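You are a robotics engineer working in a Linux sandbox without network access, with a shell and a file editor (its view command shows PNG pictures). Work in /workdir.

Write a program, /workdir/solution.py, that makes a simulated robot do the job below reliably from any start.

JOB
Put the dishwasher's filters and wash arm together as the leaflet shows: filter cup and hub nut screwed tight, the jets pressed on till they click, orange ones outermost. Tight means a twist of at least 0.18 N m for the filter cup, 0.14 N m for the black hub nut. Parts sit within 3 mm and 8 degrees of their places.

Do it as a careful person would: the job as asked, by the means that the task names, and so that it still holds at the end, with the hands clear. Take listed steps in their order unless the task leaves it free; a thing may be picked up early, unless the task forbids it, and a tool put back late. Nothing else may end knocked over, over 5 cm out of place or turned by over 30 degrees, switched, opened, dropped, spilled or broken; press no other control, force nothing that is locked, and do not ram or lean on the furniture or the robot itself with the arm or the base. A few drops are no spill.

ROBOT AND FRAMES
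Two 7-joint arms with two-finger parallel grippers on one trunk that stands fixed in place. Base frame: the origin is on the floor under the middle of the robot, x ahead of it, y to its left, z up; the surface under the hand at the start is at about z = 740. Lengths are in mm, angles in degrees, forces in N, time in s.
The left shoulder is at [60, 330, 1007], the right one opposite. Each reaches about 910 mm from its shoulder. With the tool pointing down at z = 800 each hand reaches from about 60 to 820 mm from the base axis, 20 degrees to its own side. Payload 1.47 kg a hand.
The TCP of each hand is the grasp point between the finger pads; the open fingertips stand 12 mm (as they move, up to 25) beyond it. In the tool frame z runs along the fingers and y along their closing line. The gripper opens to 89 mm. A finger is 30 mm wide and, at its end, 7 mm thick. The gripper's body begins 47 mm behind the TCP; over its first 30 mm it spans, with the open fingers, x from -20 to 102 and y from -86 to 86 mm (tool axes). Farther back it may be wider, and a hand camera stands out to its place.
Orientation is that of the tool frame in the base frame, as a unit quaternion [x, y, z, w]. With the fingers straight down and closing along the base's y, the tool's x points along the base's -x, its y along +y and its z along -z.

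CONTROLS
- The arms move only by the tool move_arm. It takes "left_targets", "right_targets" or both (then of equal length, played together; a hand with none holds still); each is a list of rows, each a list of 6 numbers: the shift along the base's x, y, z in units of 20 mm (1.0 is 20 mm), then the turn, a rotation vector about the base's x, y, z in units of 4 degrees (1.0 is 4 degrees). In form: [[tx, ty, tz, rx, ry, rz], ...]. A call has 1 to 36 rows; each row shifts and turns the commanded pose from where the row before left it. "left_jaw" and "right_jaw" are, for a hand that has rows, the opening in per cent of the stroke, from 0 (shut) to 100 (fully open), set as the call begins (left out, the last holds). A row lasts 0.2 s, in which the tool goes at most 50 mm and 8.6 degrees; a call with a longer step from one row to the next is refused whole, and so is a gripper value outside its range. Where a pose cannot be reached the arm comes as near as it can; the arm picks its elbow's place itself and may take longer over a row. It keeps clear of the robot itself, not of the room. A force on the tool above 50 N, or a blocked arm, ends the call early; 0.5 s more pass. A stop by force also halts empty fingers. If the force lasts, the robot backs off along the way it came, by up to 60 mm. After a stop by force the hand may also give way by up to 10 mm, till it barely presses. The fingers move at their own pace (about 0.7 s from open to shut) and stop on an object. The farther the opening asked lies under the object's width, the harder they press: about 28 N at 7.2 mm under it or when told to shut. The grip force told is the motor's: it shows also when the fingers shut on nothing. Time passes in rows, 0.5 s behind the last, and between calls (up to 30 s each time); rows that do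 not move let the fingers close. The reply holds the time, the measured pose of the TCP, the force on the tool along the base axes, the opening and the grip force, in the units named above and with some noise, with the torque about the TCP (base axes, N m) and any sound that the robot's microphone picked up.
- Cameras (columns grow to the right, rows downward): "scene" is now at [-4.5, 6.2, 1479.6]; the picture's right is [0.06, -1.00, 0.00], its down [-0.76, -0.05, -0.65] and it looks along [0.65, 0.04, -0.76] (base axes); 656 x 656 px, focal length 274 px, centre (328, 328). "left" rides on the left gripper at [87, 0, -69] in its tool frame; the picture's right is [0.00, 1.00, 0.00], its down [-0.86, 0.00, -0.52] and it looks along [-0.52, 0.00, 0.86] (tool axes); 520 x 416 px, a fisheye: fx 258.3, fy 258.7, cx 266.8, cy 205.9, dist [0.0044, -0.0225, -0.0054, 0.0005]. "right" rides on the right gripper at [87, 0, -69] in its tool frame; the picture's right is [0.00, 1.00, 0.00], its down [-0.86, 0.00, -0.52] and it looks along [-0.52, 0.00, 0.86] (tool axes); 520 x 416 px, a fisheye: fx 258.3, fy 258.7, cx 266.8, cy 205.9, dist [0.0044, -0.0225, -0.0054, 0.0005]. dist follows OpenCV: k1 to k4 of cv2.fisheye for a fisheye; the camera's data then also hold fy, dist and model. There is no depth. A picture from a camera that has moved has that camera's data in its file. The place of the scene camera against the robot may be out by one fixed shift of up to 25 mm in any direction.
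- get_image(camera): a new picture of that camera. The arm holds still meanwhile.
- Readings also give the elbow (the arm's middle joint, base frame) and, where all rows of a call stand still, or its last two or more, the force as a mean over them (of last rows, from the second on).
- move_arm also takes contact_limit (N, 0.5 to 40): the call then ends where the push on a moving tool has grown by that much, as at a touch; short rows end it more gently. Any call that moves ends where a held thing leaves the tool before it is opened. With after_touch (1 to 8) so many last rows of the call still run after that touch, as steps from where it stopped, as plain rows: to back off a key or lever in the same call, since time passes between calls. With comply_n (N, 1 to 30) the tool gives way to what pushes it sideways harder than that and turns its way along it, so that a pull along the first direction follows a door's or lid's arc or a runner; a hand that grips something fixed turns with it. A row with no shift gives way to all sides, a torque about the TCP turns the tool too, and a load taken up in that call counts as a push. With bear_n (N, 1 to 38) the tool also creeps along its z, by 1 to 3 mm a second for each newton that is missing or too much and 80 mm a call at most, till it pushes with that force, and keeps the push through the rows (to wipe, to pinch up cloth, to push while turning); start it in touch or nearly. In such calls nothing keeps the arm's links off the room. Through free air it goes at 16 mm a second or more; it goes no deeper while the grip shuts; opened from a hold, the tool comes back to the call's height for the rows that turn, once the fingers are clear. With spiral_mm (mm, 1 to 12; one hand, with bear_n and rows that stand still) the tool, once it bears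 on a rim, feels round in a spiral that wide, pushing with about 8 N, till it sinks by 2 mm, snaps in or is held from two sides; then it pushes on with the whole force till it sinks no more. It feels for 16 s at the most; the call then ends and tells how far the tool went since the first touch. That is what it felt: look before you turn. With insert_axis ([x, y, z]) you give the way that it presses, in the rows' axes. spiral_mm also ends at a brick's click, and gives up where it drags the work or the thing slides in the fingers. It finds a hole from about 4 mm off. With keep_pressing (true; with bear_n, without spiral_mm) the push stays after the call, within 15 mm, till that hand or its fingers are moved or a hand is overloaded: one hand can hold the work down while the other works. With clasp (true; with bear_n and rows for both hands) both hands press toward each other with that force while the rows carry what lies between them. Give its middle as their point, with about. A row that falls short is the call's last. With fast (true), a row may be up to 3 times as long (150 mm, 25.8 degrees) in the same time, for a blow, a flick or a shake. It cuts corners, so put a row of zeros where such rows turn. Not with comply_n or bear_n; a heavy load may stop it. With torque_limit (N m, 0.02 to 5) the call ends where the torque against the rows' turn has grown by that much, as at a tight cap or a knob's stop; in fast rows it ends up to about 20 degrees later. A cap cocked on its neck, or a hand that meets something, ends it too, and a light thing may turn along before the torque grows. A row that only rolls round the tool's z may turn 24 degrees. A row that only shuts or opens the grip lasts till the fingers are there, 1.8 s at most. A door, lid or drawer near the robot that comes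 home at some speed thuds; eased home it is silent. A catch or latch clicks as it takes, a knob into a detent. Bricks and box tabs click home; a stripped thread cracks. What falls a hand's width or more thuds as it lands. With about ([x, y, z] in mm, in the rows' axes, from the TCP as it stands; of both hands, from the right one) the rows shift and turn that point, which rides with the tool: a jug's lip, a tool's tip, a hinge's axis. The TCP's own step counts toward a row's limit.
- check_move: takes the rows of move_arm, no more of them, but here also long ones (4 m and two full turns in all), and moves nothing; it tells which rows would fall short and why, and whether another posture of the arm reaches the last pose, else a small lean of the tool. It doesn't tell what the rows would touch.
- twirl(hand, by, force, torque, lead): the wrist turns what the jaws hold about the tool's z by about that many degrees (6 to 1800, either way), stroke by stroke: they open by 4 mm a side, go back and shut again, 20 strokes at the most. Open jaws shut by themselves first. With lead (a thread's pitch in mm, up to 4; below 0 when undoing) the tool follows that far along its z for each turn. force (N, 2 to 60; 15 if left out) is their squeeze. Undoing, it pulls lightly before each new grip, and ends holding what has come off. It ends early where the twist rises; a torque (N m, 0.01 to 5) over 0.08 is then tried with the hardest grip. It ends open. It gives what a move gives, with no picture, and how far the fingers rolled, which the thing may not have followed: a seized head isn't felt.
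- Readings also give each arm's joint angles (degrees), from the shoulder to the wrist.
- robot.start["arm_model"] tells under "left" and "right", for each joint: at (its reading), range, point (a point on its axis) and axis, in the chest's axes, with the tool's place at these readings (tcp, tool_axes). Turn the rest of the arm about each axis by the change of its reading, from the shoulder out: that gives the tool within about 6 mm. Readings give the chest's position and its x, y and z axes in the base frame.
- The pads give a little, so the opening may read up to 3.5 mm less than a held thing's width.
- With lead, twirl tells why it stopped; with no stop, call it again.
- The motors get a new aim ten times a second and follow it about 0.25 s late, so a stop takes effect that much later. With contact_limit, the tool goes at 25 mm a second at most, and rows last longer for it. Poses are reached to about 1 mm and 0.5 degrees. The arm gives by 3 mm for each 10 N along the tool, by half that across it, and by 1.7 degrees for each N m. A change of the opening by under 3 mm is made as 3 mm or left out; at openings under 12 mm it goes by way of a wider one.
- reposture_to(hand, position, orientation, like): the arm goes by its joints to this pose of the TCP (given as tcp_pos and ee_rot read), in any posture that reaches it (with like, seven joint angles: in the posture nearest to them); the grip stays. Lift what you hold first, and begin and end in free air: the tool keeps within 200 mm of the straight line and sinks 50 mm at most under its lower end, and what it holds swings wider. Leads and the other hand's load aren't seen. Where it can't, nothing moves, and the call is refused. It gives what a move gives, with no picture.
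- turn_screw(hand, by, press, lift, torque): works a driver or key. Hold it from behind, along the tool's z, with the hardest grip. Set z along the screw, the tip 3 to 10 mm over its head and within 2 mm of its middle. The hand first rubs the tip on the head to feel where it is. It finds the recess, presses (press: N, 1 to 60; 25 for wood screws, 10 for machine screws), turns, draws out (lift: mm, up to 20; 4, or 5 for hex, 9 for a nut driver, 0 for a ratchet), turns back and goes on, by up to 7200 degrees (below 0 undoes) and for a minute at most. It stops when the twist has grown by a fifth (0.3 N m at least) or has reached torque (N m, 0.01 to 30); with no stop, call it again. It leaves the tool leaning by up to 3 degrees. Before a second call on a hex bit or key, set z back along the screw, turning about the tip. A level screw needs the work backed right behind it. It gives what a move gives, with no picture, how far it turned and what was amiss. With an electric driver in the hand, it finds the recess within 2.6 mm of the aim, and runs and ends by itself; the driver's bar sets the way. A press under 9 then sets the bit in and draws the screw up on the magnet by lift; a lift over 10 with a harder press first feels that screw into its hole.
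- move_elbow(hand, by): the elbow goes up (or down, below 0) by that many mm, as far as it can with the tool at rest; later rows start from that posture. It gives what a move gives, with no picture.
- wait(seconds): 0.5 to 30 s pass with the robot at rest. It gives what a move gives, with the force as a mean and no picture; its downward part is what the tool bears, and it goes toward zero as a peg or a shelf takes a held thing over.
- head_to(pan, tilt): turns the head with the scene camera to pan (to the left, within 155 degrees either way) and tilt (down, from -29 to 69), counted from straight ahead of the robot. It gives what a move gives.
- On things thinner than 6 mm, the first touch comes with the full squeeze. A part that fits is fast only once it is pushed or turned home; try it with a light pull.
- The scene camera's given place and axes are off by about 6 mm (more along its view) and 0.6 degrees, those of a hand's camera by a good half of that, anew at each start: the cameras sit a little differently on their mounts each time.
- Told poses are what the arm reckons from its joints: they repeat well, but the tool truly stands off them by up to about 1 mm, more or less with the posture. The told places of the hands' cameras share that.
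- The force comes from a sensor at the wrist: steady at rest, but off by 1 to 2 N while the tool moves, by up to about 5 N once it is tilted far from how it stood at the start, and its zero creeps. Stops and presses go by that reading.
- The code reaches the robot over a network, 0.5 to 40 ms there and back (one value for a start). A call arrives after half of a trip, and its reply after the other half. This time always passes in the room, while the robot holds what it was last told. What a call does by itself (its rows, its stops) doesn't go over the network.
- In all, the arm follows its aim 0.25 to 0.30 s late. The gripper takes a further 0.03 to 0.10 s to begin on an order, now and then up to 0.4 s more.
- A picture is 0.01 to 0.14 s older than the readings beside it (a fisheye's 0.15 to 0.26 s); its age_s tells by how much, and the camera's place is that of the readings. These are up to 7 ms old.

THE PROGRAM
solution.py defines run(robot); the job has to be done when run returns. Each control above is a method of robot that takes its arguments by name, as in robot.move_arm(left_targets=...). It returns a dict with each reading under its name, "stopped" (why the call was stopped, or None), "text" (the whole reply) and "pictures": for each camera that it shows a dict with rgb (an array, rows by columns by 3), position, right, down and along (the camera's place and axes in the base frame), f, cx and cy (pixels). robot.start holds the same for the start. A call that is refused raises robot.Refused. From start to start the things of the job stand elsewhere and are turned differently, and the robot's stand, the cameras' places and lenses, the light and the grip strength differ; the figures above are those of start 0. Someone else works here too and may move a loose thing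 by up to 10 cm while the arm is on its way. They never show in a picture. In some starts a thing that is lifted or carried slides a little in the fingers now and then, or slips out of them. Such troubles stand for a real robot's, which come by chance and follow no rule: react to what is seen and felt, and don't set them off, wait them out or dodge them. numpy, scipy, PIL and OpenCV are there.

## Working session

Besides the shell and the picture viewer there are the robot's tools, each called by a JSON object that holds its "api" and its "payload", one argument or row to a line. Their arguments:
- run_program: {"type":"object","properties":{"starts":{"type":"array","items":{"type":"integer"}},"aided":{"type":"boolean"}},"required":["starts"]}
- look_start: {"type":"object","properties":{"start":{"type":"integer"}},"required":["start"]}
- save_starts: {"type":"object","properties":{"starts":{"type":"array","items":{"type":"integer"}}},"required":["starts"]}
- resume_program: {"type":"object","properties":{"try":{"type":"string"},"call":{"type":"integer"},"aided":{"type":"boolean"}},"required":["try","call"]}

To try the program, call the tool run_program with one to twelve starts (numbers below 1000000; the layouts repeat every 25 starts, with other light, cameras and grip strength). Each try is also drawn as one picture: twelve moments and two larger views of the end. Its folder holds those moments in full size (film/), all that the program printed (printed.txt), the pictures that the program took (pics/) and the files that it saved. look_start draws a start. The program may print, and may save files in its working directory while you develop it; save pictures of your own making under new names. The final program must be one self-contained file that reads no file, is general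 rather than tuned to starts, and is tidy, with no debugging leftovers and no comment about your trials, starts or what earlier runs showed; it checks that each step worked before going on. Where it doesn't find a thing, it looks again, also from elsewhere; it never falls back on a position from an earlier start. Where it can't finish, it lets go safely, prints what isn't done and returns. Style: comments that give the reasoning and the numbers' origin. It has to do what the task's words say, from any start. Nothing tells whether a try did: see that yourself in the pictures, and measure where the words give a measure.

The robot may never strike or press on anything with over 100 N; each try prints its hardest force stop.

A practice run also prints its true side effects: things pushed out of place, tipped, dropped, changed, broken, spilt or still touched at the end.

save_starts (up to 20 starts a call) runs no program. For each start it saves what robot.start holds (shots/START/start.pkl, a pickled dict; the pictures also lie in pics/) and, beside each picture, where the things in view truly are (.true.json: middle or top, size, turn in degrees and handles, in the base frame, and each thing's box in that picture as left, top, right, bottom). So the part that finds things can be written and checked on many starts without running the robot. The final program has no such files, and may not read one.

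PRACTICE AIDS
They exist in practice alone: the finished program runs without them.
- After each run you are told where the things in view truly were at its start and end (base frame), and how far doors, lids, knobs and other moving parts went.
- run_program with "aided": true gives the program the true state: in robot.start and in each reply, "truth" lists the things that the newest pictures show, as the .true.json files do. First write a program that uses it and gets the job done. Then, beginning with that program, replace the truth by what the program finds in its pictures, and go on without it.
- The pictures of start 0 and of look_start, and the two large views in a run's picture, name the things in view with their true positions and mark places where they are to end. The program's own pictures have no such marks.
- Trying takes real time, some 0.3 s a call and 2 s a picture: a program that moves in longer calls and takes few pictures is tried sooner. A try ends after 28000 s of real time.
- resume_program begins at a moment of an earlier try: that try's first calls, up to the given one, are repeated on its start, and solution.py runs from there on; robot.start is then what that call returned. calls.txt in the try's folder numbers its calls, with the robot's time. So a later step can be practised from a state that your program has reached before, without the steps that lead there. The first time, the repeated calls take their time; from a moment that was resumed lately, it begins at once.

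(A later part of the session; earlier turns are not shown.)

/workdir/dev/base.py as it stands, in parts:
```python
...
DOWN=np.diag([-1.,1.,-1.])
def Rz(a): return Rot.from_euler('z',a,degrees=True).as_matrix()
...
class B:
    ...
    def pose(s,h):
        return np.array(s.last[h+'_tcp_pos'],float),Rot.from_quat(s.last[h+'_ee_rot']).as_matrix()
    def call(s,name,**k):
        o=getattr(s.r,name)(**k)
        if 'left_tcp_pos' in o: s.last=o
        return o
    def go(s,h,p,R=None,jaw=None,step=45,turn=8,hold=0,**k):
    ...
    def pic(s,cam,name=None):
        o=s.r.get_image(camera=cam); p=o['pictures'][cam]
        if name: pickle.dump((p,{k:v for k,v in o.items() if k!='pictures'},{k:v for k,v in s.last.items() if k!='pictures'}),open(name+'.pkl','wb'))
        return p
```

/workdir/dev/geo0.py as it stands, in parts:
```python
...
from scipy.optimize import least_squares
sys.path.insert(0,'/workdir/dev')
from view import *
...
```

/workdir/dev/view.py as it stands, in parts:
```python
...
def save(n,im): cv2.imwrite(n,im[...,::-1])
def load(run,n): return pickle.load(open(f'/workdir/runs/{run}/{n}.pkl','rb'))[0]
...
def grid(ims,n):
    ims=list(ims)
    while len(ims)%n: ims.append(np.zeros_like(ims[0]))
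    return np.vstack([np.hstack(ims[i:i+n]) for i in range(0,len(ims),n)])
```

View /tmp/a.png

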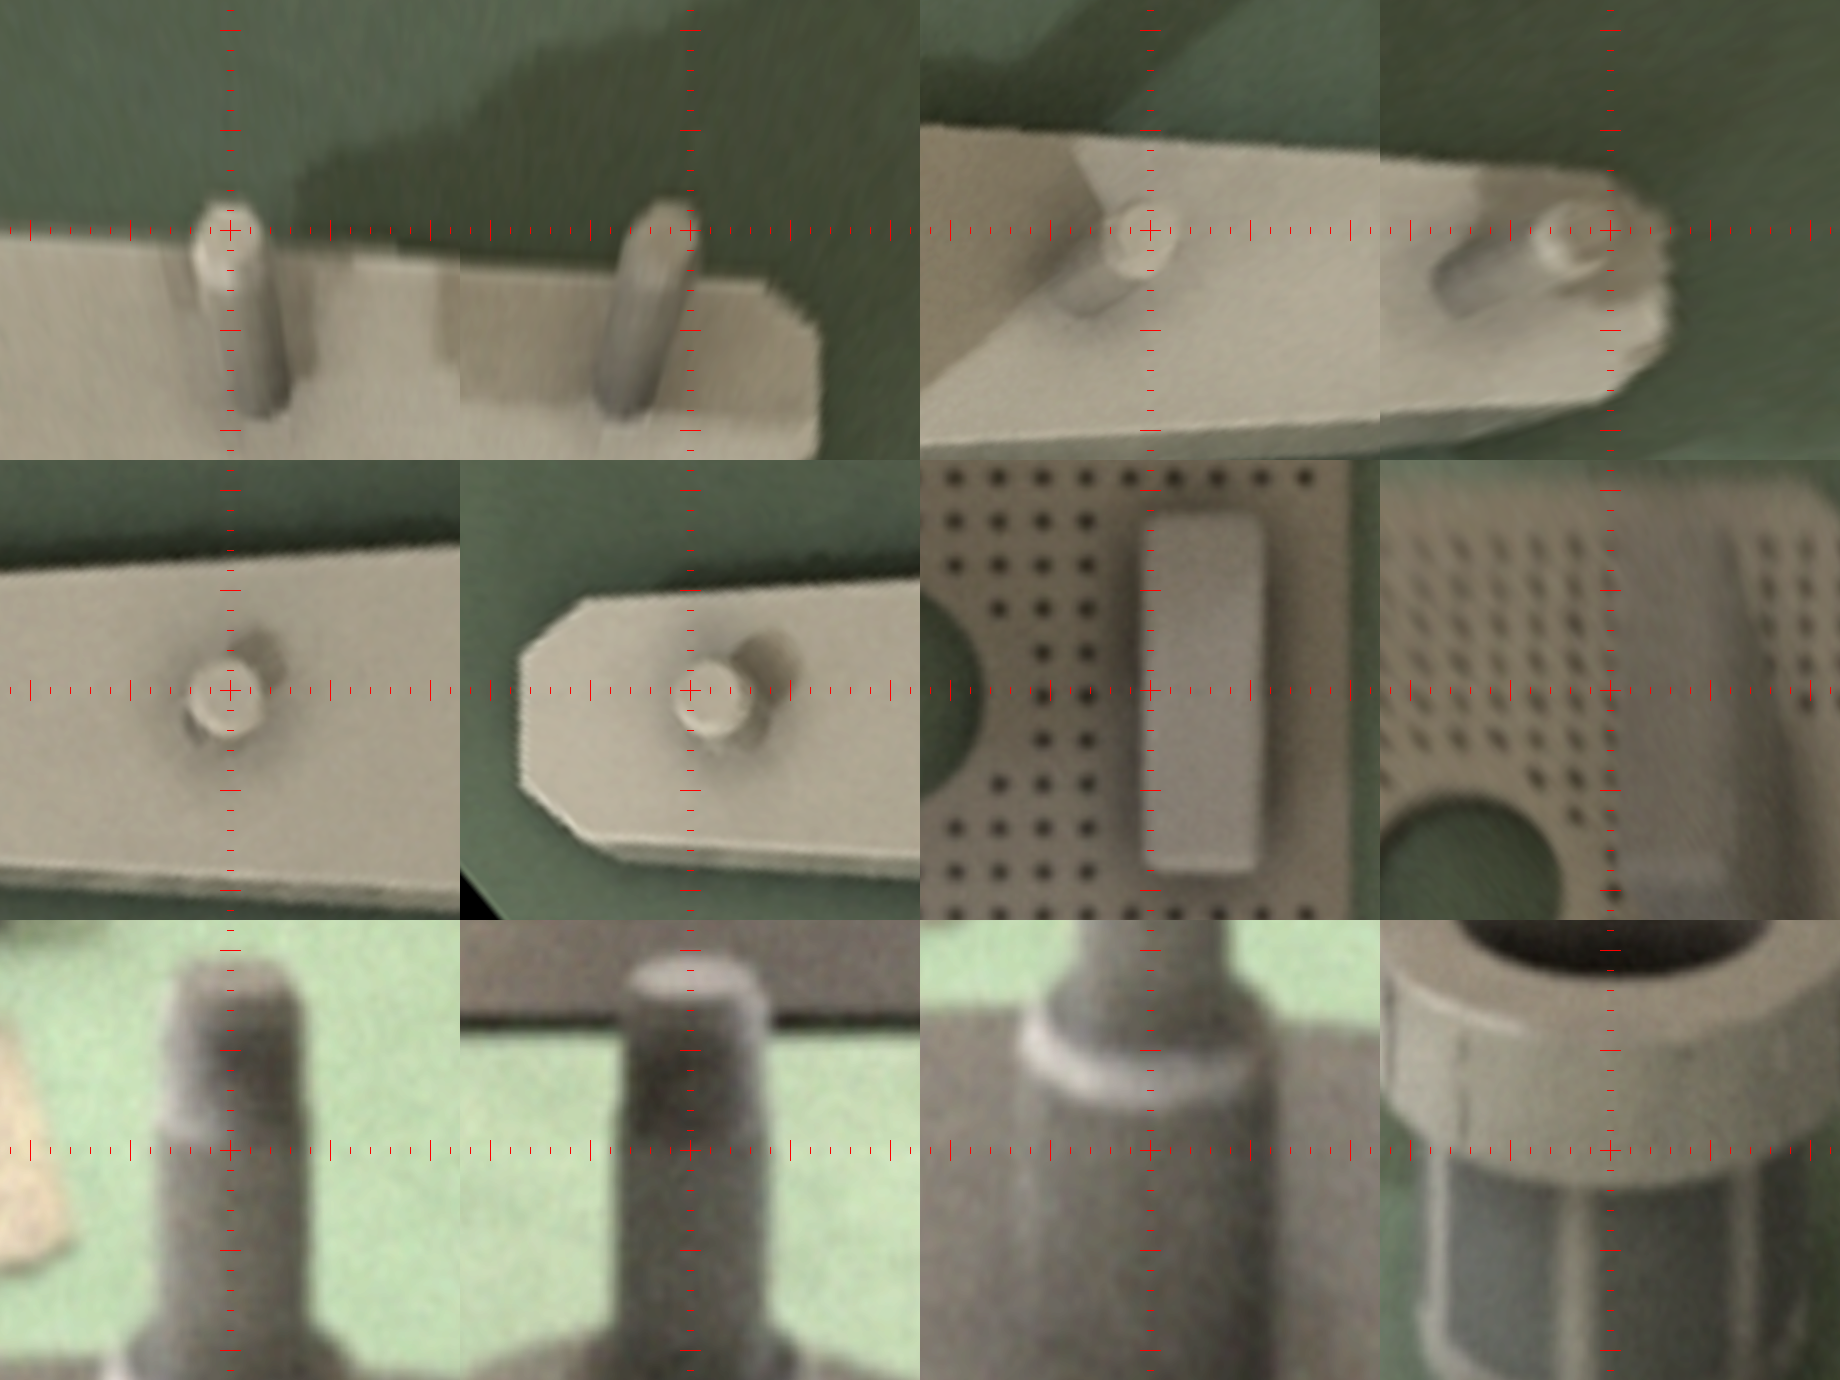

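```bash
cd /workdir; cat >> dev/base.py <<'E'
    def show(s,h,tag=''):
        o=s.last; std=('t:','left_','right_','chest','head','left joints','right joints')
        ex=[l for l in o['text'].split('\n') if not l.startswith(std)]
        p,R=s.pose(h); e=Rot.from_matrix(R@DOWN.T).as_euler('ZYX',degrees=True)
        print(tag,'t',o['t'],p,np.round(e,1),'F',o[h+'_ft_force'],'T',o[h+'_ft_torque'],'w',o[h+'_grip_width'],o[h+'_grip_force'],o['stopped'] or '',ex or '')
    def mv(s,h,rows,tag='',jaw=None,**k):
        a={h+'_targets':[[float(v) for v in np.array(r)/[20,20,20,4,4,4]] for r in rows]}
        if jaw is not None: a[h+'_jaw']=jaw
        o=s.call('move_arm',**a,**k); s.show(h,tag); return o
    def fine(s,h,p,R=None,**k):
        s.go(h,p,R,**k); s.go(h,p,R,hold=1); s.show(h,f'fine {np.round(p,1)}')
def tip(w): return 12+55*np.sqrt(1-((w/2-9)/55)**2)-42.04
def W(c,yaw,x,y=0): return np.array(c,float)+(Rz(yaw)@[x,y,0])[:2]
Z=[0]*6
E
cat dev/base.py > solution.py; cat >> solution.py <<'E'
def run(robot):
    b=B(robot); h='left'
    b.go('right',(380,-450,1000))
    b.go(h,(380,330,850),Rz(60)@DOWN); b.show(h,'go')
    for i in range(2): b.mv(h,[Z],'zero')
    b.call('wait',seconds=2); b.show(h,'wait')
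    for i in range(4): b.mv(h,[[.3,0,0,0,0,0]],'+.3')
    for i in range(4): b.mv(h,[[-.3,0,0,0,0,0]],'-.3')
    b.mv(h,[[40,0,0,0,0,0]],'+40'); b.mv(h,[[-40,0,0,0,0,0]],'-40')
    b.mv(h,[[0,40,0,0,0,0]],'+40'); b.mv(h,[[0,-40,0,0,0,0]],'-40')
    b.mv(h,[[0,0,0,0,0,8]]*4,'turn'); b.mv(h,[[0,0,0,0,0,-8]]*4,'back')
    for j in (100,55,20):
        b.go(h,(380,330,772),jaw=j,hold=4)
        b.mv(h,[[0,0,-1,0,0,0]]*25,'touch',contact_limit=3)
        b.mv(h,[Z]*2,'still')
        b.mv(h,[[0,0,10,0,0,0]],'up')
    # screen
    sc=(489.1,233.4); sy=-106.4; su=(478.7,-13.8); uy=143.05
    b.go(h,(380,330,850))
    t=W(sc,sy,53.3); y=sy+90+0
    b.fine(h,(*t,820),Rz(y)@DOWN,jaw=35)
    b.fine(h,(*t,770)); b.pic(h,'s0')
    b.mv(h,[Z],'shut',jaw=0)
    b.mv(h,[[0,0,10,0,0,0]]*3,'lift'); b.pic(h,'s1')
    b.go(h,(*t,905),hold=2); b.show(h); b.pic(h,'s2')
    t=W(su,uy,53.3); 
    b.go(h,(*t,905),Rz(110)@DOWN)
    b.fine(h,(*t,895),Rz(uy+90)@DOWN); b.pic(h,'s3')
    b.mv(h,[[0,0,-2.5,0,0,0]]*36,'down',contact_limit=4); b.pic(h,'s4')
    b.mv(h,[Z],'open',jaw=35); b.mv(h,[[0,0,30,0,0,0]]*3,'up'); b.pic(h,'s5')
E
```

```text
(no output)
```

{"api": "run_program", "payload": {
  "starts": [8]
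}}

```text
start 8: the program ran to its end; ended at 71 s after 51 calls; force stops 0; side effects: none; picture: runs/008_start8/film.png
truly, at the start (base frame, mm): dishwasher sump middle [469.0, -7.0, 796.0], turned 143.0 degrees; steel filter screen middle [489.0, 233.0, 750.0], turned -106.0 degrees; blue strainer middle [655.0, 44.0, 754.0], turned 30.0 degrees; green bearing ring middle [752.0, 309.0, 744.0], turned -174.0 degrees; white wash arm middle [633.0, -201.0, 751.0], turned -88.0 degrees; filter cup middle [576.0, 366.0, 760.0], turned 111.0 degrees; black hub nut middle [715.0, -183.0, 749.0], turned -39.0 degrees; yellow jet middle [550.0, -320.0, 747.0], turned 55.0 degrees; yellow jet middle [449.0, -183.0, 747.0], turned 86.0 degrees; orange jet middle [340.0, -204.0, 747.0], turned 9.0 degrees; orange jet middle [552.0, -160.0, 747.0], turned 130.0 degrees
truly, at the end (base frame, mm): dishwasher sump middle [472.0, -9.0, 796.0], turned 143.0 degrees; steel filter screen middle [481.0, -16.0, 790.0], turned 144.0 degrees; blue strainer middle [655.0, 44.0, 754.0], turned 30.0 degrees; green bearing ring middle [752.0, 309.0, 744.0], turned -174.0 degrees; white wash arm middle [633.0, -201.0, 751.0], turned -88.0 degrees; filter cup middle [576.0, 366.0, 760.0], turned 111.0 degrees; black hub nut middle [715.0, -183.0, 749.0], turned -39.0 degrees; yellow jet middle [550.0, -320.0, 747.0], turned 55.0 degrees; yellow jet middle [449.0, -183.0, 747.0], turned 86.0 degrees; orange jet middle [340.0, -204.0, 747.0], turned 9.0 degrees; orange jet middle [552.0, -160.0, 747.0], turned 130.0 degrees; leaflet middle [865.0, 46.0, 873.0], turned -90.0 degrees
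 on the tool changed by as much as was asked; the commanded pose now lies on the row's line, as far along as the tool got ["stopped in row 11 (left hand): the force on the tool changed by as much as was asked; the commanded pose now lies on the row's line, as far along as the tool got"]
still t 36.0 [380.4 330.1 763.3] [60.1 -0.1 -0.1] F [0.6, -0.1, 0.2] T [0.02, 0.08, 0.01] w 48.7 0.0  
up t 36.8 [380.2 330.2 772.8] [60.1 -0.1 -0.1] F [0.8, -0.2, -0.4] T [0.03, 0.12, 0.01] w 48.7 0.0  
touch t 41.0 [380.2 330.1 765.3] [60.1 -0.1 -0.1] F [0.3, 0.1, -0.3] T [0.0, 0.04, 0.0] w 18.0 0.0 stopped in row 9 (left hand): the force on the tool changed by as much as was asked; the commanded pose now lies on the row's line, as far along as the tool got ["stopped in row 9 (left hand): the force on the tool changed by as much as was asked; the commanded pose now lies on the row's line, as far along as the tool got"]
still t 42.0 [380.2 330.1 765.3] [60.1 -0.1 -0.1] F [0.2, 0.0, -0.3] T [0.01, 0.04, 0.01] w 18.0 0.1  
up t 42.8 [379.8 329.8 774.8] [60.1 -0.1 -0.1] F [0.6, 0.4, -0.5] T [-0.07, 0.09, 0.0] w 18.0 0.0  
fine [474.1 182.3 820. ] t 47.4 [473.6 182.4 819.4] [-16.4  -0.3  -0.3] F [0.5, 0.1, -0.1] T [-0.02, 0.08, 0.0] w 30.7 0.1  
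fine [474.1 182.3 770. ] t 49.3 [474.2 182.6 769.8] [-16.4  -0.3  -0.3] F [0.4, 0.2, -0.2] T [-0.03, 0.06, 0.0] w 30.7 0.1  
shut t 50.3 [474.2 182.6 769.8] [-16.4  -0.3  -0.3] F [0.1, 0.2, -0.1] T [-0.06, 0.04, 0.01] w 12.0 28.0  
lift t 51.5 [473.9 182.5 799.5] [-16.4  -0.3  -0.4] F [0.5, 0.2, -1.2] T [-0.06, 0.09, -0.01] w 12.0 28.2  
 t 53.7 [473.6 182.  905.3] [-16.3  -0.1  -0.5] F [0.5, -0.1, -0.6] T [-0.02, 0.09, 0.0] w 12.0 27.5  
fine [436.1  18.2 895. ] t 62.2 [436.3  17.8 895.3] [-1.269e+02  1.000e-01 -1.000e-01] F [0.3, 0.2, -0.5] T [-0.01, 0.06, 0.0] w 12.0 28.3  
down t 68.9 [435.9  18.5 824. ] [-1.27e+02 -1.00e-01  2.00e-01] F [0.8, -0.5, -0.9] T [-0.06, 0.11, 0.0] w 12.0 27.6 stopped in row 31 (left hand): the force on the tool changed by as much as was asked; the commanded pose now lies on the row's line, as far along as the tool got ["stopped in row 31 (left hand): the force on the tool changed by as much as was asked; the commanded pose now lies on the row's line, as far along as the tool got"]
open t 70.1 [434.2  20.4 826.7] [-127.1   -0.     0.9] F [-9.1, 6.0, 6.3] T [-0.33, -0.35, -0.06] w 29.3 0.1  
up t 71.3 [435.8  18.6 914.7] [-1.27e+02 -1.00e-01  2.00e-01] F [1.0, -0.1, -0.6] T [0.01, 0.17, 0.0] w 31.2 0.1
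```

```bash
cd /workdir; head -24 runs/008_start8/printed.txt | cut -c1-130; sed -i "s/ex=\[l for l in o\['text'\].split('\\\\n') if not l.startswith(std)\]/ex=[l for l in o['text'].split('\\\\n') if not l.startswith(std) and l!=o['stopped']]/; s/o\['stopped'\] or '',ex/(o['stopped'] or '')[:90],ex/" dev/base.py; cat > dev/sheet.py <<'E'
import sys; sys.path.insert(0,'/workdir/dev')
from view import *
import glob
run=glob.glob(f'/workdir/runs/{sys.argv[1]}*')[0].split('/')[-1]
ims=[]
for n in sys.argv[2:]:
    im=load(run,n)['rgb']
    if im.shape[0]==416: im=im[::-1,::-1]
    else: im=cv2.resize(im[170:430,170:495],(520,416),interpolation=cv2.INTER_CUBIC)
    im=np.clip(im*1.35,0,255).astype('u1'); cv2.putText(im,n,(5,410),0,.6,(255,255,0),1); ims.append(im)
save('/tmp/a.png',grid(ims,3))
E
python dev/sheet.py 008 s0 s1 s2 s3 s4 s5
```

```text
go t 4.3 [379.9 330.9 850.1] [60.   0.1 -0.1] F [1.0, -0.1, -0.1] T [0.01, 0.15, 0.0] w 88.8 0.2  
zero t 5.1 [380.1 330.5 850.3] [59.9 -0.1 -0.1] F [0.9, -0.3, 0.0] T [0.04, 0.14, 0.0] w 88.8 0.1  
zero t 5.8 [380.1 330.5 850.3] [59.9 -0.1 -0.1] F [0.9, -0.2, -0.1] T [0.04, 0.14, 0.0] w 88.8 0.0  
wait t 8.4 [380.1 330.5 850.3] [59.9 -0.1 -0.1] F [0.9, -0.2, -0.1] T [0.03, 0.13, 0.0] w 88.8 0.1  
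+.3 t 9.2 [380.1 330.5 850.3] [59.9 -0.1 -0.1] F [0.9, -0.2, -0.1] T [0.04, 0.14, 0.01] w 88.8 0.2  
+.3 t 9.9 [381.  330.4 850.2] [59.9  0.1 -0.1] F [0.7, 0.0, -0.4] T [0.01, 0.1, 0.01] w 88.8 0.1  
+.3 t 10.7 [381.1 330.4 850.4] [59.9 -0.1 -0.1] F [0.7, 0.0, -0.3] T [0.0, 0.1, 0.0] w 88.8 0.0  
+.3 t 11.5 [381.1 330.4 850.4] [59.9 -0.1 -0.1] F [0.5, -0.1, -0.4] T [0.02, 0.07, 0.0] w 88.8 0.1  
-.3 t 12.3 [381.1 330.4 850.4] [59.9 -0.1 -0.1] F [0.6, 0.0, -0.5] T [0.01, 0.09, 0.0] w 88.8 0.1  
-.3 t 13.1 [381.1 330.4 850.4] [59.9 -0.1 -0.1] F [0.6, 0.0, -0.4] T [0.0, 0.09, 0.0] w 88.8 0.1  
-.3 t 13.8 [380.  330.3 850.4] [59.9 -0.1 -0.1] F [0.5, 0.0, -0.4] T [0.01, 0.08, 0.0] w 88.8 0.0  
-.3 t 14.6 [380.  330.3 850.3] [59.9 -0.1 -0.1] F [0.5, 0.0, -0.5] T [-0.01, 0.09, 0.0] w 88.8 0.1  
+40 t 15.4 [419.9 330.  850.1] [59.9  0.   0. ] F [0.8, 0.2, 0.0] T [-0.04, 0.11, 0.01] w 88.8 0.0  
-40 t 16.2 [379.7 330.2 850.6] [59.9 -0.1 -0.2] F [0.5, 0.1, -0.3] T [-0.02, 0.09, 0.0] w 88.8 0.1  
+40 t 17.8 [380.1 369.5 849.9] [59.9 -0.1 -0.1] F [0.3, -0.1, -0.4] T [0.0, 0.05, 0.01] w 88.8 0.1  
-40 t 18.7 [380.6 329.5 850.1] [59.9 -0.1 -0.1] F [0.3, -0.4, -0.2] T [0.07, 0.04, 0.01] w 88.8 0.1  
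turn t 20.1 [380.6 329.7 850.2] [92.3  0.  -0.2] F [0.2, 0.3, -0.3] T [-0.05, 0.03, 0.01] w 88.8 0.0  
back t 22.3 [380.6 330.4 849.9] [60.1 -0.1 -0.1] F [0.0, -0.3, -0.4] T [0.03, 0.01, 0.0] w 88.8 0.0  
touch t 28.9 [379.3 330.3 752.5] [60.1 -0.1 -0.1] F [0.5, -0.3, -0.3] T [0.05, 0.08, 0.0] w 88.8 0.1 stopped in row 22 (left hand)
still t 29.9 [379.3 330.3 752.5] [60.1 -0.1 -0.1] F [0.5, -0.2, -0.4] T [0.04, 0.08, 0.0] w 88.8 0.0  
up t 30.7 [379.1 330.  762.2] [60.1 -0.1 -0.1] F [0.6, 0.0, -0.4] T [0.0, 0.1, 0.0] w 88.8 0.0  
touch t 35.0 [380.5 330.1 763.3] [60.1 -0.1 -0.1] F [0.7, -0.1, 0.4] T [0.03, 0.09, 0.0] w 48.7 0.0 stopped in row 11 (left hand):
still t 36.0 [380.4 330.1 763.3] [60.1 -0.1 -0.1] F [0.6, -0.1, 0.2] T [0.02, 0.08, 0.01] w 48.7 0.0  
up t 36.8 [380.2 330.2 772.8] [60.1 -0.1 -0.1] F [0.8, -0.2, -0.4] T [0.03, 0.12, 0.01] w 48.7 0.0  
```

View /tmp/a.png

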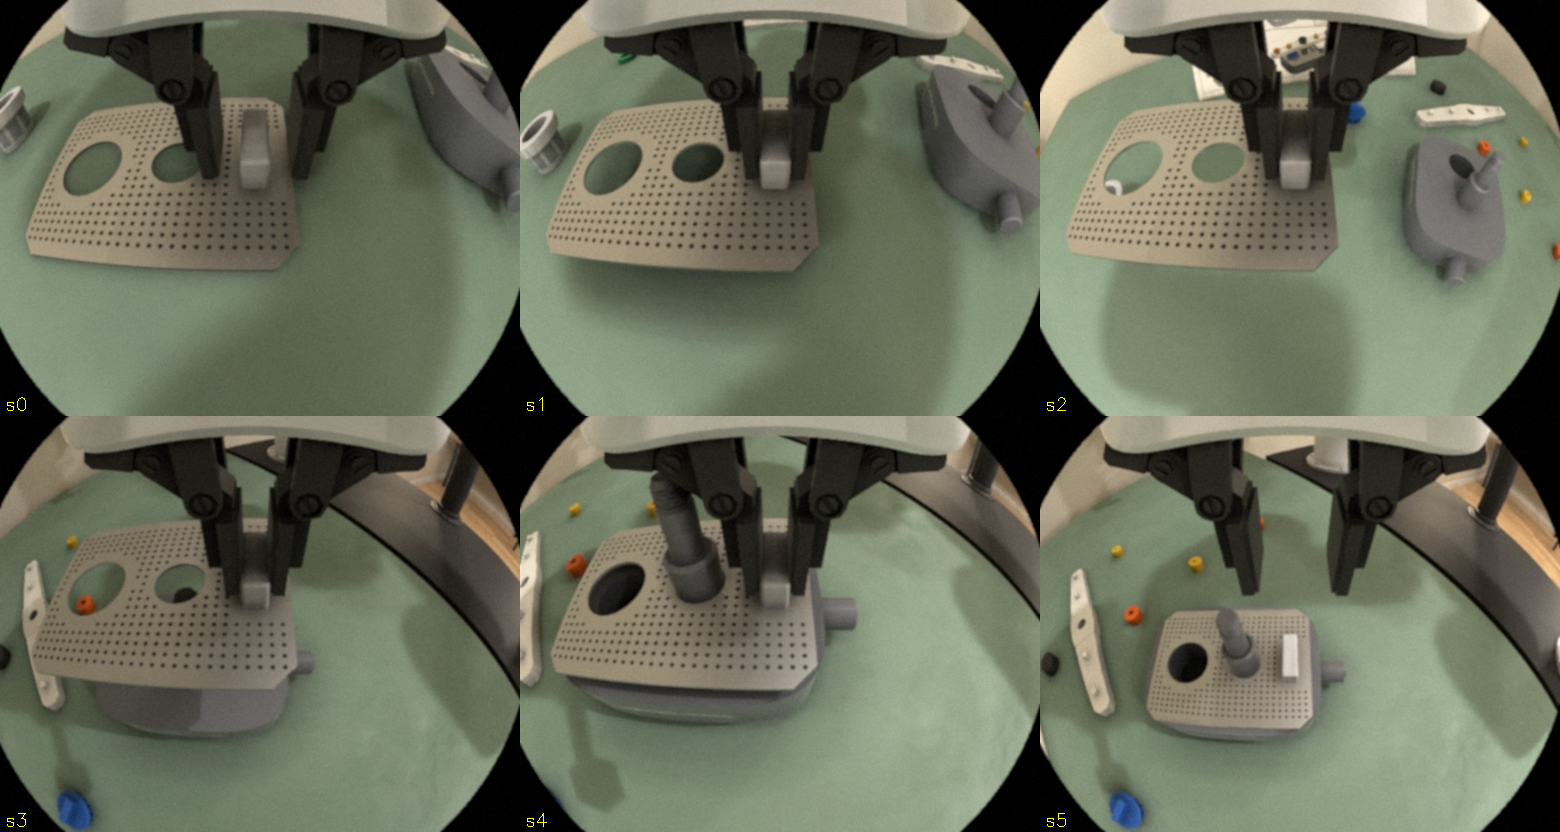

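```bash
cd /workdir; cat dev/base.py > solution.py; cat >> solution.py <<'E'
def run(robot):
    b=B(robot); h='left'
    b.go('right',(380,-450,1000))
    sc=(489.1,233.4); sy=-106.4; su=(478.7,-13.8); uy=143.05
    t=W(sc,sy,53.3); y=sy+180
    b.go(h,(*t,880),Rz(y)@DOWN,jaw=60)
    b.fine(h,(*t,769)); b.pic(h,'s0')
    b.mv(h,[Z],'shut',jaw=0)
    b.go(h,(*t,905),hold=2); b.show(h); b.pic(h,'s2')
    t=W(su,uy,53.3); 
    b.fine(h,(*t,895),Rz(uy+180)@DOWN); b.pic(h,'s3')
    b.mv(h,[[0,0,-2.5,0,0,0]]*36,'down',contact_limit=4); b.pic(h,'s4')
    b.mv(h,[Z],'open',jaw=55); b.mv(h,[[0,0,30,0,0,0]]*3,'up'); b.pic(h,'s5')
    t=(575.6,365.8); 
    b.go(h,(*t,900),Rz(60)@DOWN,jaw=75)
    b.fine(h,(*t,793)); b.mv(h,[Z],'shut',jaw=0)
    b.go(h,(*t,915),hold=2); b.show(h); b.pic(h,'c0')
    t=W(su,uy,-37)
    b.go(h,(*t,915),Rz(uy)@DOWN)
    b.fine(h,(*t,842),Rz(uy+45)@DOWN); b.pic(h,'c1')
    b.mv(h,[[0,0,-1.5,0,0,0]]*30,'down',contact_limit=4); b.pic(h,'c2')
    for k in range(12):
        for i in range(3):
            o=b.mv(h,[[0,0,0,0,0,-7.5]]*4,f'turn{k}',bear_n=5,torque_limit=.25)
            if o['stopped']: break
        if o['stopped']: break
        b.mv(h,[Z],'open',jaw=66)
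        b.mv(h,[[0,0,0,0,0,22.5]]*4,'back')
        b.mv(h,[Z],'shut',jaw=0)
    b.mv(h,[Z]*3,'still'); b.pic(h,'c3')
    b.mv(h,[Z],'open',jaw=66); b.mv(h,[[0,0,30,0,0,0]]*3,'up'); b.pic(h,'c4')
E
```

```text
(no output)
```

{"api": "run_program", "payload": {
  "starts": [8]
}}

```text
start 8: the program ran to its end; ended at 75 s after 52 calls; force stops 0; side effects: none; picture: runs/009_start8/film.png
truly, at the start (base frame, mm): dishwasher sump middle [469.0, -7.0, 796.0], turned 143.0 degrees; steel filter screen middle [489.0, 233.0, 750.0], turned -106.0 degrees; blue strainer middle [655.0, 44.0, 754.0], turned 30.0 degrees; green bearing ring middle [752.0, 309.0, 744.0], turned -174.0 degrees; white wash arm middle [633.0, -201.0, 751.0], turned -88.0 degrees; filter cup middle [576.0, 366.0, 760.0], turned 111.0 degrees; black hub nut middle [715.0, -183.0, 749.0], turned -39.0 degrees; yellow jet middle [550.0, -320.0, 747.0], turned 55.0 degrees; yellow jet middle [449.0, -183.0, 747.0], turned 86.0 degrees; orange jet middle [340.0, -204.0, 747.0], turned 9.0 degrees; orange jet middle [552.0, -160.0, 747.0], turned 130.0 degrees
truly, at the end (base frame, mm): dishwasher sump middle [469.0, -7.0, 796.0], turned 143.0 degrees; steel filter screen middle [479.0, -14.0, 790.0], turned 143.0 degrees; blue strainer middle [655.0, 44.0, 754.0], turned 30.0 degrees; green bearing ring middle [752.0, 309.0, 744.0], turned -174.0 degrees; white wash arm middle [633.0, -201.0, 751.0], turned -88.0 degrees; filter cup middle [508.0, -36.0, 775.0], turned -48.0 degrees; black hub nut middle [715.0, -183.0, 749.0], turned -39.0 degrees; yellow jet middle [550.0, -320.0, 747.0], turned 55.0 degrees; yellow jet middle [449.0, -183.0, 747.0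], turned 86.0 degrees; orange jet middle [340.0, -204.0, 747.0], turned 9.0 degrees; orange jet middle [552.0, -160.0, 747.0], turned 130.0 degrees; leaflet middle [865.0, 46.0, 873.0], turned -90.0 degrees
  1.000e-01 -1.000e-01] F [-1.4, 2.2, 4.9] T [0.04, 0.13, 0.04] w 47.3 27.2  
turn0 t 46.8 [508.5 -36.1 810.6] [ 1.284e+02 -0.000e+00 -1.000e-01] F [-0.5, 1.7, 2.8] T [0.04, 0.1, 0.03] w 47.3 28.1  
turn0 t 48.2 [508.4 -36.1 810.2] [98.3 -0.1 -0.1] F [-1.2, 2.1, 4.7] T [0.1, 0.17, 0.04] w 47.3 27.7  
open t 49.6 [508.4 -36.1 810.2] [98.3 -0.1 -0.1] F [0.5, -0.5, -0.2] T [0.07, 0.07, 0.01] w 58.3 0.0  
back t 50.9 [508.  -36.4 807.6] [-1.715e+02 -1.000e-01  2.000e-01] F [0.7, -0.2, 0.1] T [0.02, 0.12, 0.01] w 58.3 0.0  
shut t 52.5 [507.8 -35.9 807.5] [-1.716e+02 -1.000e-01  1.000e-01] F [0.2, 0.2, -0.1] T [-0.01, 0.07, 0.0] w 47.3 27.6  
turn1 t 53.9 [507.9 -35.9 807.2] [ 1.583e+02 -1.000e-01  1.000e-01] F [-1.6, 2.1, 4.6] T [0.06, 0.18, 0.03] w 47.3 27.7  
turn1 t 55.2 [508.  -35.8 806.8] [ 1.28e+02 -2.00e-01  1.00e-01] F [-2.1, 3.8, 6.0] T [0.04, 0.18, 0.04] w 47.3 27.8  
turn1 t 56.6 [508.3 -35.5 806.6] [98.2 -0.2  0.1] F [-1.6, 3.3, 4.8] T [-0.01, 0.19, 0.03] w 47.3 27.8  
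open t 58.0 [508.3 -35.4 806.5] [98.2 -0.3  0.1] F [0.8, 0.3, -0.3] T [-0.05, 0.12, 0.0] w 58.1 0.0  
back t 59.4 [508.  -35.7 804.4] [-1.716e+02 -1.000e-01  2.000e-01] F [1.0, -0.2, -0.3] T [0.03, 0.14, 0.01] w 58.3 0.1  
shut t 61.0 [508.9 -35.6 805.7] [-1.716e+02 -0.000e+00  1.000e-01] F [-1.0, 1.2, 3.6] T [0.07, 0.11, 0.0] w 47.3 28.2  
turn2 t 62.7 [509.  -35.9 805.6] [158.3   0.    0. ] F [-1.9, 1.5, 5.4] T [-0.03, 0.16, 0.02] w 47.3 27.5  
turn2 t 64.5 [508.8 -36.6 805.5] [ 1.282e+02 -1.000e-01 -1.000e-01] F [-0.4, 1.2, 4.1] T [-0.07, 0.2, 0.05] w 46.8 27.3  
turn2 t 66.3 [508.5 -37.  805.5] [98.2  0.   0. ] F [0.3, -0.6, 4.4] T [0.11, 0.2, 0.04] w 46.8 26.8  
open t 67.3 [508.4 -36.1 803.4] [98.1  0.   0. ] F [-0.5, 1.0, 1.3] T [-0.02, 0.04, 0.02] w 58.8 0.2  
back t 68.7 [508.6 -35.8 803.6] [-171.9   -0.     0.2] F [0.7, -0.1, -0.2] T [0.0, 0.11, 0.01] w 58.8 0.0  
shut t 70.2 [509.5 -35.8 805.8] [-171.6   -0.     0.2] F [0.0, 0.8, 4.3] T [0.13, 0.01, -0.01] w 46.8 27.7  
turn3 t 71.4 [509.4 -36.  805.7] [175.8   0.    0. ] F [1.4, -0.1, -0.5] T [-0.01, 0.16, 0.02] w 46.3 27.9 stopped in row 4 (left hand): the torque grew by the amount asked; the commanded pose is n 
still t 72.6 [509.5 -36.  805.7] [175.8   0.    0. ] F [1.1, 0.1, -0.5] T [0.02, 0.13, 0.01] w 46.3 27.9  
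open t 74.0 [509.5 -36.  805.7] [175.8   0.    0. ] F [0.9, 0.0, -0.6] T [0.0, 0.14, 0.0] w 58.8 0.1  
up t 75.2 [508.8 -35.4 895.8] [175.8   0.    0. ] F [0.4, 0.1, -0.4] T [-0.02, 0.08, 0.0] w 58.8 0.1
```

```bash
cd /workdir; cut -c1-220 runs/009_start8/printed.txt;  python dev/sheet.py 009 s0 s2 s3 s4 s5 c0 c1 c2 c4
```

```text
fine [474.1 182.3 769. ] t 6.7 [474.1 182.3 769. ] [73.7 -0.1  0.1] F [0.1, -0.2, -0.1] T [0.02, 0.02, 0.0] w 52.8 0.0  
shut t 7.9 [474.1 182.3 769. ] [73.7 -0.1  0.1] F [0.1, -0.3, -0.1] T [-0.02, 0.03, 0.0] w 36.0 28.1  
 t 9.7 [473.7 182.3 904.8] [73.7 -0.1  0.1] F [0.7, 0.1, -0.8] T [-0.04, 0.11, 0.01] w 36.0 27.9  
fine [436.1  18.2 895. ] t 14.2 [436.1  19.2 894.5] [-36.7  -0.3   0.1] F [0.6, 0.0, -0.9] T [0.01, 0.12, 0.0] w 36.0 27.3  
down t 22.1 [436.4  18.4 808.8] [-36.7  -0.3   0.1] F [-0.1, 0.5, 0.0] T [-0.14, 0.0, 0.02] w 36.0 28.5 stopped in row 36 (left hand): the force on the tool changed by as much as was asked; the  
open t 23.2 [436.4  18.4 808.8] [-36.6  -0.3   0.1] F [0.2, 0.4, -0.2] T [-0.06, 0.02, 0.01] w 49.2 0.0  
up t 24.3 [436.4  18.9 898.7] [-36.8  -0.    0.3] F [0.4, 0.1, -0.4] T [-0.03, 0.06, -0.01] w 49.2 0.1  
fine [575.6 365.8 793. ] t 29.9 [575.8 365.9 793.2] [59.7  0.2 -0. ] F [0.3, 0.1, -0.1] T [-0.01, 0.06, 0.0] w 67.2 0.1  
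shut t 31.6 [575.8 365.9 793.2] [59.7  0.2 -0. ] F [0.2, 0.2, -0.2] T [-0.04, 0.05, 0.0] w 47.3 28.1  
 t 33.2 [575.6 365.5 915.4] [59.7  0.2 -0. ] F [0.1, 0.3, -0.3] T [-0.04, 0.02, -0.01] w 47.3 27.7  
fine [508.3 -36.  842. ] t 39.0 [508.1 -36.1 841.5] [-1.72e+02  1.00e-01  0.00e+00] F [0.4, 0.1, -0.6] T [-0.02, 0.05, 0.0] w 47.3 27.6  
down t 44.0 [508.3 -36.  811.2] [-1.72e+02  1.00e-01 -1.00e-01] F [0.3, 0.8, 0.3] T [-0.02, 0.05, 0.0] w 47.3 27.4 stopped in row 22 (left hand): the force on the tool changed by as much as was asked; the  
turn0 t 45.4 [508.3 -36.1 810.9] [ 1.583e+02  1.000e-01 -1.000e-01] F [-1.4, 2.2, 4.9] T [0.04, 0.13, 0.04] w 47.3 27.2  
turn0 t 46.8 [508.5 -36.1 810.6] [ 1.284e+02 -0.000e+00 -1.000e-01] F [-0.5, 1.7, 2.8] T [0.04, 0.1, 0.03] w 47.3 28.1  
turn0 t 48.2 [508.4 -36.1 810.2] [98.3 -0.1 -0.1] F [-1.2, 2.1, 4.7] T [0.1, 0.17, 0.04] w 47.3 27.7  
open t 49.6 [508.4 -36.1 810.2] [98.3 -0.1 -0.1] F [0.5, -0.5, -0.2] T [0.07, 0.07, 0.01] w 58.3 0.0  
back t 50.9 [508.  -36.4 807.6] [-1.715e+02 -1.000e-01  2.000e-01] F [0.7, -0.2, 0.1] T [0.02, 0.12, 0.01] w 58.3 0.0  
shut t 52.5 [507.8 -35.9 807.5] [-1.716e+02 -1.000e-01  1.000e-01] F [0.2, 0.2, -0.1] T [-0.01, 0.07, 0.0] w 47.3 27.6  
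turn1 t 53.9 [507.9 -35.9 807.2] [ 1.583e+02 -1.000e-01  1.000e-01] F [-1.6, 2.1, 4.6] T [0.06, 0.18, 0.03] w 47.3 27.7  
turn1 t 55.2 [508.  -35.8 806.8] [ 1.28e+02 -2.00e-01  1.00e-01] F [-2.1, 3.8, 6.0] T [0.04, 0.18, 0.04] w 47.3 27.8  
turn1 t 56.6 [508.3 -35.5 806.6] [98.2 -0.2  0.1] F [-1.6, 3.3, 4.8] T [-0.01, 0.19, 0.03] w 47.3 27.8  
open t 58.0 [508.3 -35.4 806.5] [98.2 -0.3  0.1] F [0.8, 0.3, -0.3] T [-0.05, 0.12, 0.0] w 58.1 0.0  
back t 59.4 [508.  -35.7 804.4] [-1.716e+02 -1.000e-01  2.000e-01] F [1.0, -0.2, -0.3] T [0.03, 0.14, 0.01] w 58.3 0.1  
shut t 61.0 [508.9 -35.6 805.7] [-1.716e+02 -0.000e+00  1.000e-01] F [-1.0, 1.2, 3.6] T [0.07, 0.11, 0.0] w 47.3 28.2  
turn2 t 62.7 [509.  -35.9 805.6] [158.3   0.    0. ] F [-1.9, 1.5, 5.4] T [-0.03, 0.16, 0.02] w 47.3 27.5  
turn2 t 64.5 [508.8 -36.6 805.5] [ 1.282e+02 -1.000e-01 -1.000e-01] F [-0.4, 1.2, 4.1] T [-0.07, 0.2, 0.05] w 46.8 27.3  
turn2 t 66.3 [508.5 -37.  805.5] [98.2  0.   0. ] F [0.3, -0.6, 4.4] T [0.11, 0.2, 0.04] w 46.8 26.8  
open t 67.3 [508.4 -36.1 803.4] [98.1  0.   0. ] F [-0.5, 1.0, 1.3] T [-0.02, 0.04, 0.02] w 58.8 0.2  
back t 68.7 [508.6 -35.8 803.6] [-171.9   -0.     0.2] F [0.7, -0.1, -0.2] T [0.0, 0.11, 0.01] w 58.8 0.0  
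shut t 70.2 [509.5 -35.8 805.8] [-171.6   -0.     0.2] F [0.0, 0.8, 4.3] T [0.13, 0.01, -0.01] w 46.8 27.7  
turn3 t 71.4 [509.4 -36.  805.7] [175.8   0.    0. ] F [1.4, -0.1, -0.5] T [-0.01, 0.16, 0.02] w 46.3 27.9 stopped in row 4 (left hand): the torque grew by the amount asked; the commanded pose is n 
still t 72.6 [509.5 -36.  805.7] [175.8   0.    0. ] F [1.1, 0.1, -0.5] T [0.02, 0.13, 0.01] w 46.3 27.9  
open t 74.0 [509.5 -36.  805.7] [175.8   0.    0. ] F [0.9, 0.0, -0.6] T [0.0, 0.14, 0.0] w 58.8 0.1  
up t 75.2 [508.8 -35.4 895.8] [175.8   0.    0. ] F [0.4, 0.1, -0.4] T [-0.02, 0.08, 0.0] w 58.8 0.1  
```

View /tmp/a.png

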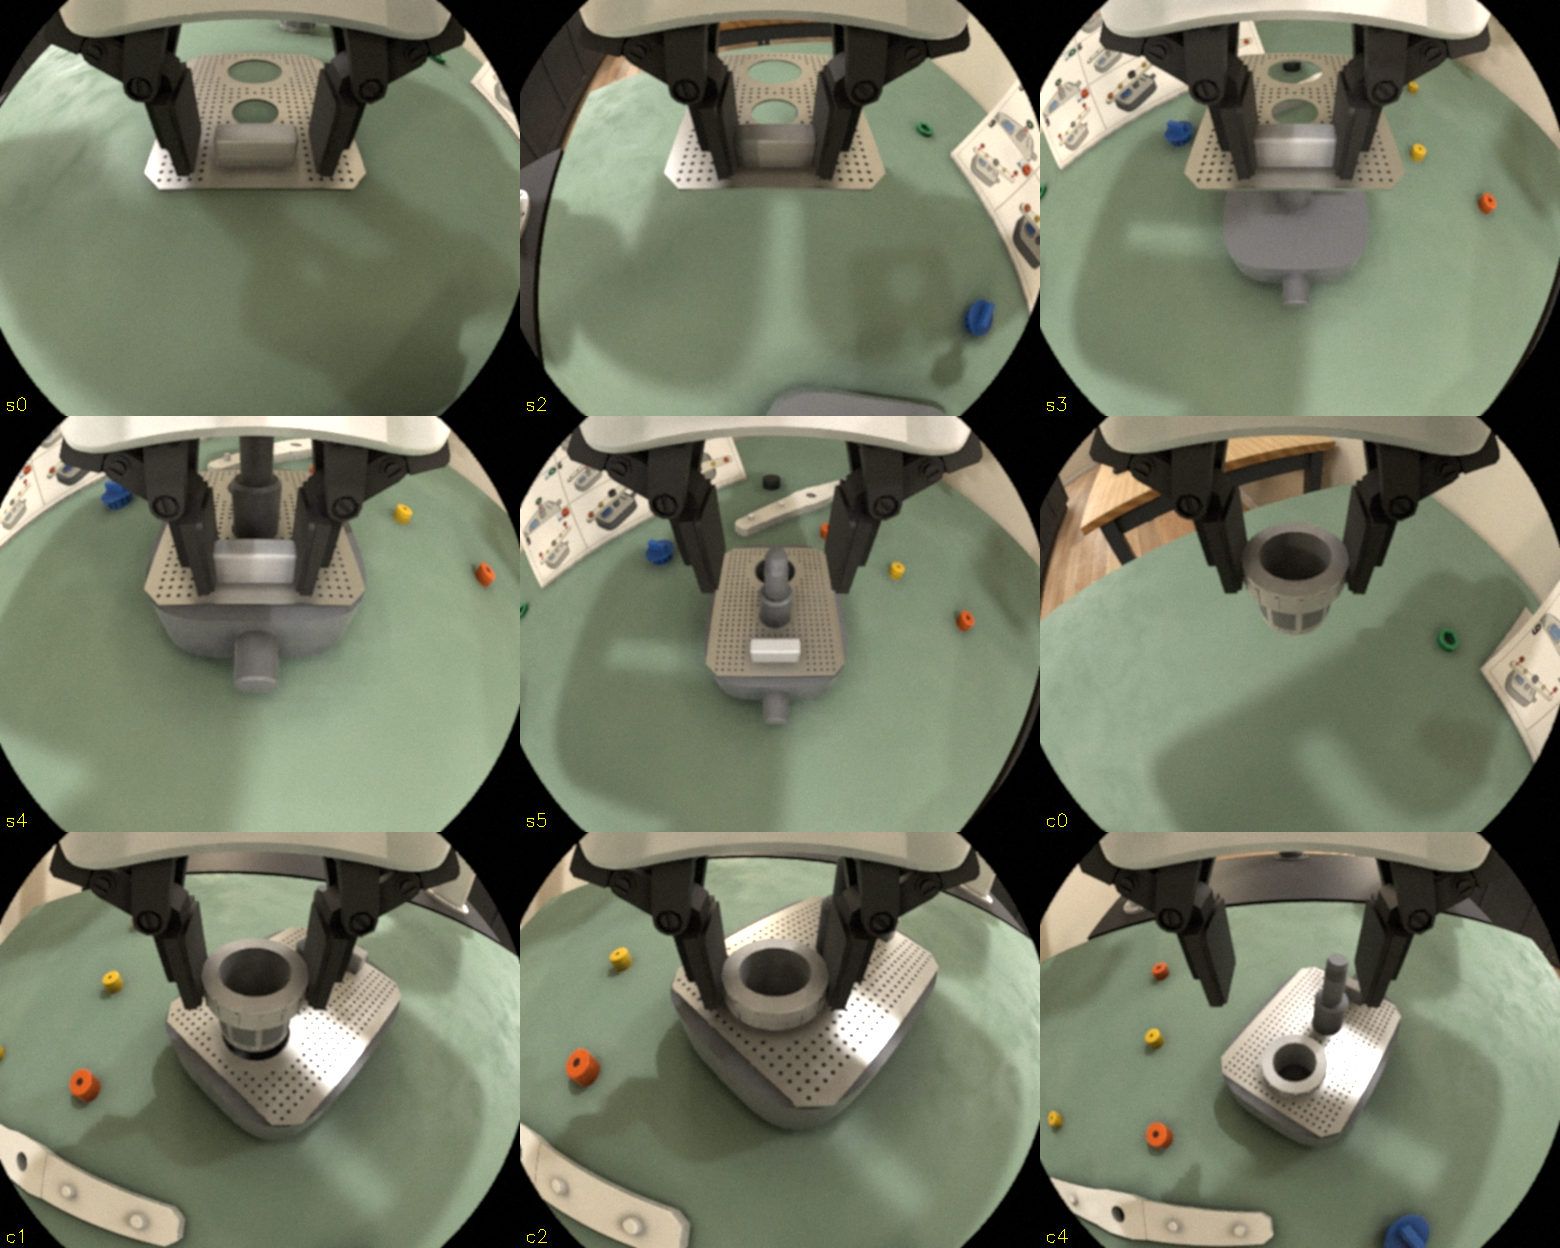

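```bash
cd /workdir; tail -12 runs/009_start8/calls.txt; sed -i '1a np.set_printoptions(suppress=True,linewidth=200)' dev/base.py; cat dev/base.py > solution.py; cat >> solution.py <<'E'
def run(robot):
    b=B(robot); h='left'
    print(robot.start.get('truth'))
    b.mv(h,[[0,0,2.5,0,0,0]],'up',jaw=66); b.mv(h,[Z],'shut',jaw=0)
    for i in range(40):
        o=b.mv(h,[[0,0,0,0,0,-1 if i<8 else -.5]],f'step{i}')
    print(b.r.get_image(camera='left').get('truth'))
E
```

```text
41 62.7 s move_arm
42 64.5 s move_arm
43 66.3 s move_arm
44 67.3 s move_arm
45 68.7 s move_arm
46 70.2 s move_arm
47 71.4 s move_arm
48 72.6 s move_arm
49 72.6 s get_image
50 74.0 s move_arm
51 75.2 s move_arm
52 75.2 s get_image
```

{"api": "resume_program", "payload": {
  "try": "runs/009_start8",
  "call": 45,
  "aided": true
}}

```text
start 8: the program ran to its end; ended at 102 s after 43 calls; force stops 0; side effects: sa screen is still touched; sa cup is still touched; picture: runs/010_start8/film.png
truly, at the start (base frame, mm): dishwasher sump middle [469.0, -7.0, 796.0], turned 143.0 degrees; steel filter screen middle [489.0, 233.0, 750.0], turned -106.0 degrees; blue strainer middle [655.0, 44.0, 754.0], turned 30.0 degrees; green bearing ring middle [752.0, 309.0, 744.0], turned -174.0 degrees; white wash arm middle [633.0, -201.0, 751.0], turned -88.0 degrees; filter cup middle [576.0, 366.0, 760.0], turned 111.0 degrees; black hub nut middle [715.0, -183.0, 749.0], turned -39.0 degrees; yellow jet middle [550.0, -320.0, 747.0], turned 55.0 degrees; yellow jet middle [449.0, -183.0, 747.0], turned 86.0 degrees; orange jet middle [340.0, -204.0, 747.0], turned 9.0 degrees; orange jet middle [552.0, -160.0, 747.0], turned 130.0 degrees
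truly, at the end (base frame, mm): dishwasher sump middle [469.0, -7.0, 796.0], turned 143.0 degrees; steel filter screen middle [479.0, -14.0, 790.0], turned 142.0 degrees; blue strainer middle [655.0, 44.0, 754.0], turned 30.0 degrees; white wash arm middle [633.0, -201.0, 751.0], turned -88.0 degrees; filter cup middle [508.0, -36.0, 775.0], turned -59.0 degrees; black hub nut middle [715.0, -183.0, 749.0], turned -39.0 degrees; yellow jet middle [550.0, -320.0, 747.0], turned 55.0 degrees; yellow jet middle [449.0, -183.0, 747.0], turned 86.0 degrees; orange jet middle [340.0, -204.0, 747.0], turned 9.0 degrees; orange jet middle [552.0, -160.0, 747.0], turned 130.0 degrees; leaflet middle [865.0, 46.0, 873.0], turned -90.0 degrees
] w 46.8 27.9  
step33 t 97.6 [508.4 -36.1 805.8] [167.4  -0.1   0.1] F [0.6, -0.2, -0.3] T [0.03, 0.11, 0.03] w 46.8 28.0  
step34 t 98.3 [508.4 -36.1 805.8] [166.9  -0.1   0.1] F [0.7, -0.3, -0.4] T [0.06, 0.11, 0.02] w 46.8 27.6  
step35 t 99.1 [508.4 -36.1 805.8] [166.3  -0.1   0.1] F [0.4, -0.3, -0.3] T [0.06, 0.08, 0.01] w 46.8 27.5  
step36 t 99.9 [508.4 -36.1 805.8] [165.9   0.    0.1] F [0.4, -0.2, -0.3] T [0.03, 0.09, 0.03] w 46.8 27.9  
step37 t 100.7 [508.4 -36.1 805.8] [165.4  -0.1   0.1] F [0.6, -0.1, 0.0] T [0.02, 0.11, 0.03] w 46.8 27.8  
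step38 t 101.5 [508.4 -36.1 805.8] [164.9  -0.1   0.1] F [0.1, -0.5, -0.3] T [0.05, 0.05, 0.04] w 46.8 27.5  
step39 t 102.3 [508.4 -36.1 805.8] [164.5  -0.1   0.1] F [-0.1, -0.4, -0.4] T [0.06, 0.03, 0.02] w 46.8 27.5  
[{'name': 'dishwasher sump', 'centre': [469.0, -7.0, 796.0], 'size': [179.0, 120.0, 112.0], 'yaw': 143.0, 'tilt': 0, 'foot_top_z': [740.0, 852.0]}, {'name': 'steel filter screen', 'centre': [479.0, -14.0, 790.0], 'size': [140.0, 108.0, 20.0], 'yaw': 142.0, 'tilt': 0, 'foot_top_z': [780.0, 800.0]}, {'name': 'blue strainer', 'centre': [655.0, 44.0, 754.0], 'size': [40.0, 40.0, 29.0], 'yaw': 30.0, 'tilt': 0, 'foot_top_z': [740.0, 769.0]}, {'name': 'green bearing ring', 'centre': [752.0, 309.0, 744.0], 'size': [28.0, 27.0, 9.0], 'yaw': -174.0, 'tilt': 0, 'foot_top_z': [740.0, 749.0]}, {'name': 'white wash arm', 'centre': [633.0, -201.0, 751.0], 'size': [278.0, 44.0, 23.0], 'yaw': -88.0, 'tilt': 0, 'foot_top_z': [740.0, 763.0]}, {'name': 'filter cup', 'centre': [508.0, -36.0, 775.0], 'size': [48.0, 48.0, 40.0], 'yaw': -59.0, 'tilt': 0, 'foot_top_z': [755.0, 795.0]}, {'name': 'black hub nut', 'centre': [715.0, -183.0, 749.0], 'size': [32.0, 32.0, 19.0], 'yaw': -39.0, 'tilt': 0, 'foot_top_z': [740.0, 759.0]}, {'name': 'yellow jet', 'centre': [550.0, -320.0, 747.0], 'size': [18.0, 18.0, 15.0], 'yaw': 55.0, 'tilt': 0, 'foot_top_z': [740.0, 755.0]}, {'name': 'yellow jet', 'centre': [449.0, -183.0, 747.0], 'size': [18.0, 18.0, 15.0], 'yaw': 86.0, 'tilt': 0, 'foot_top_z': [740.0, 755.0]}, {'name': 'orange jet', 'centre': [340.0, -204.0, 747.0], 'size': [22.0, 22.0, 15.0], 'yaw': 9.0, 'tilt': 0, 'foot_top_z': [740.0, 755.0]}, {'name': 'orange jet', 'centre': [552.0, -160.0, 747.0], 'size': [22.0, 22.0, 15.0], 'yaw': 130.0, 'tilt': 0, 'foot_top_z': [740.0, 755.0]}, {'name':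 'leaflet', 'centre': [865.0, 46.0, 873.0], 'size': [420.0, 193.0, 265.0], 'yaw': -90.0, 'tilt': 0, 'foot_top_z': [740.0, 1005.0]}]
```

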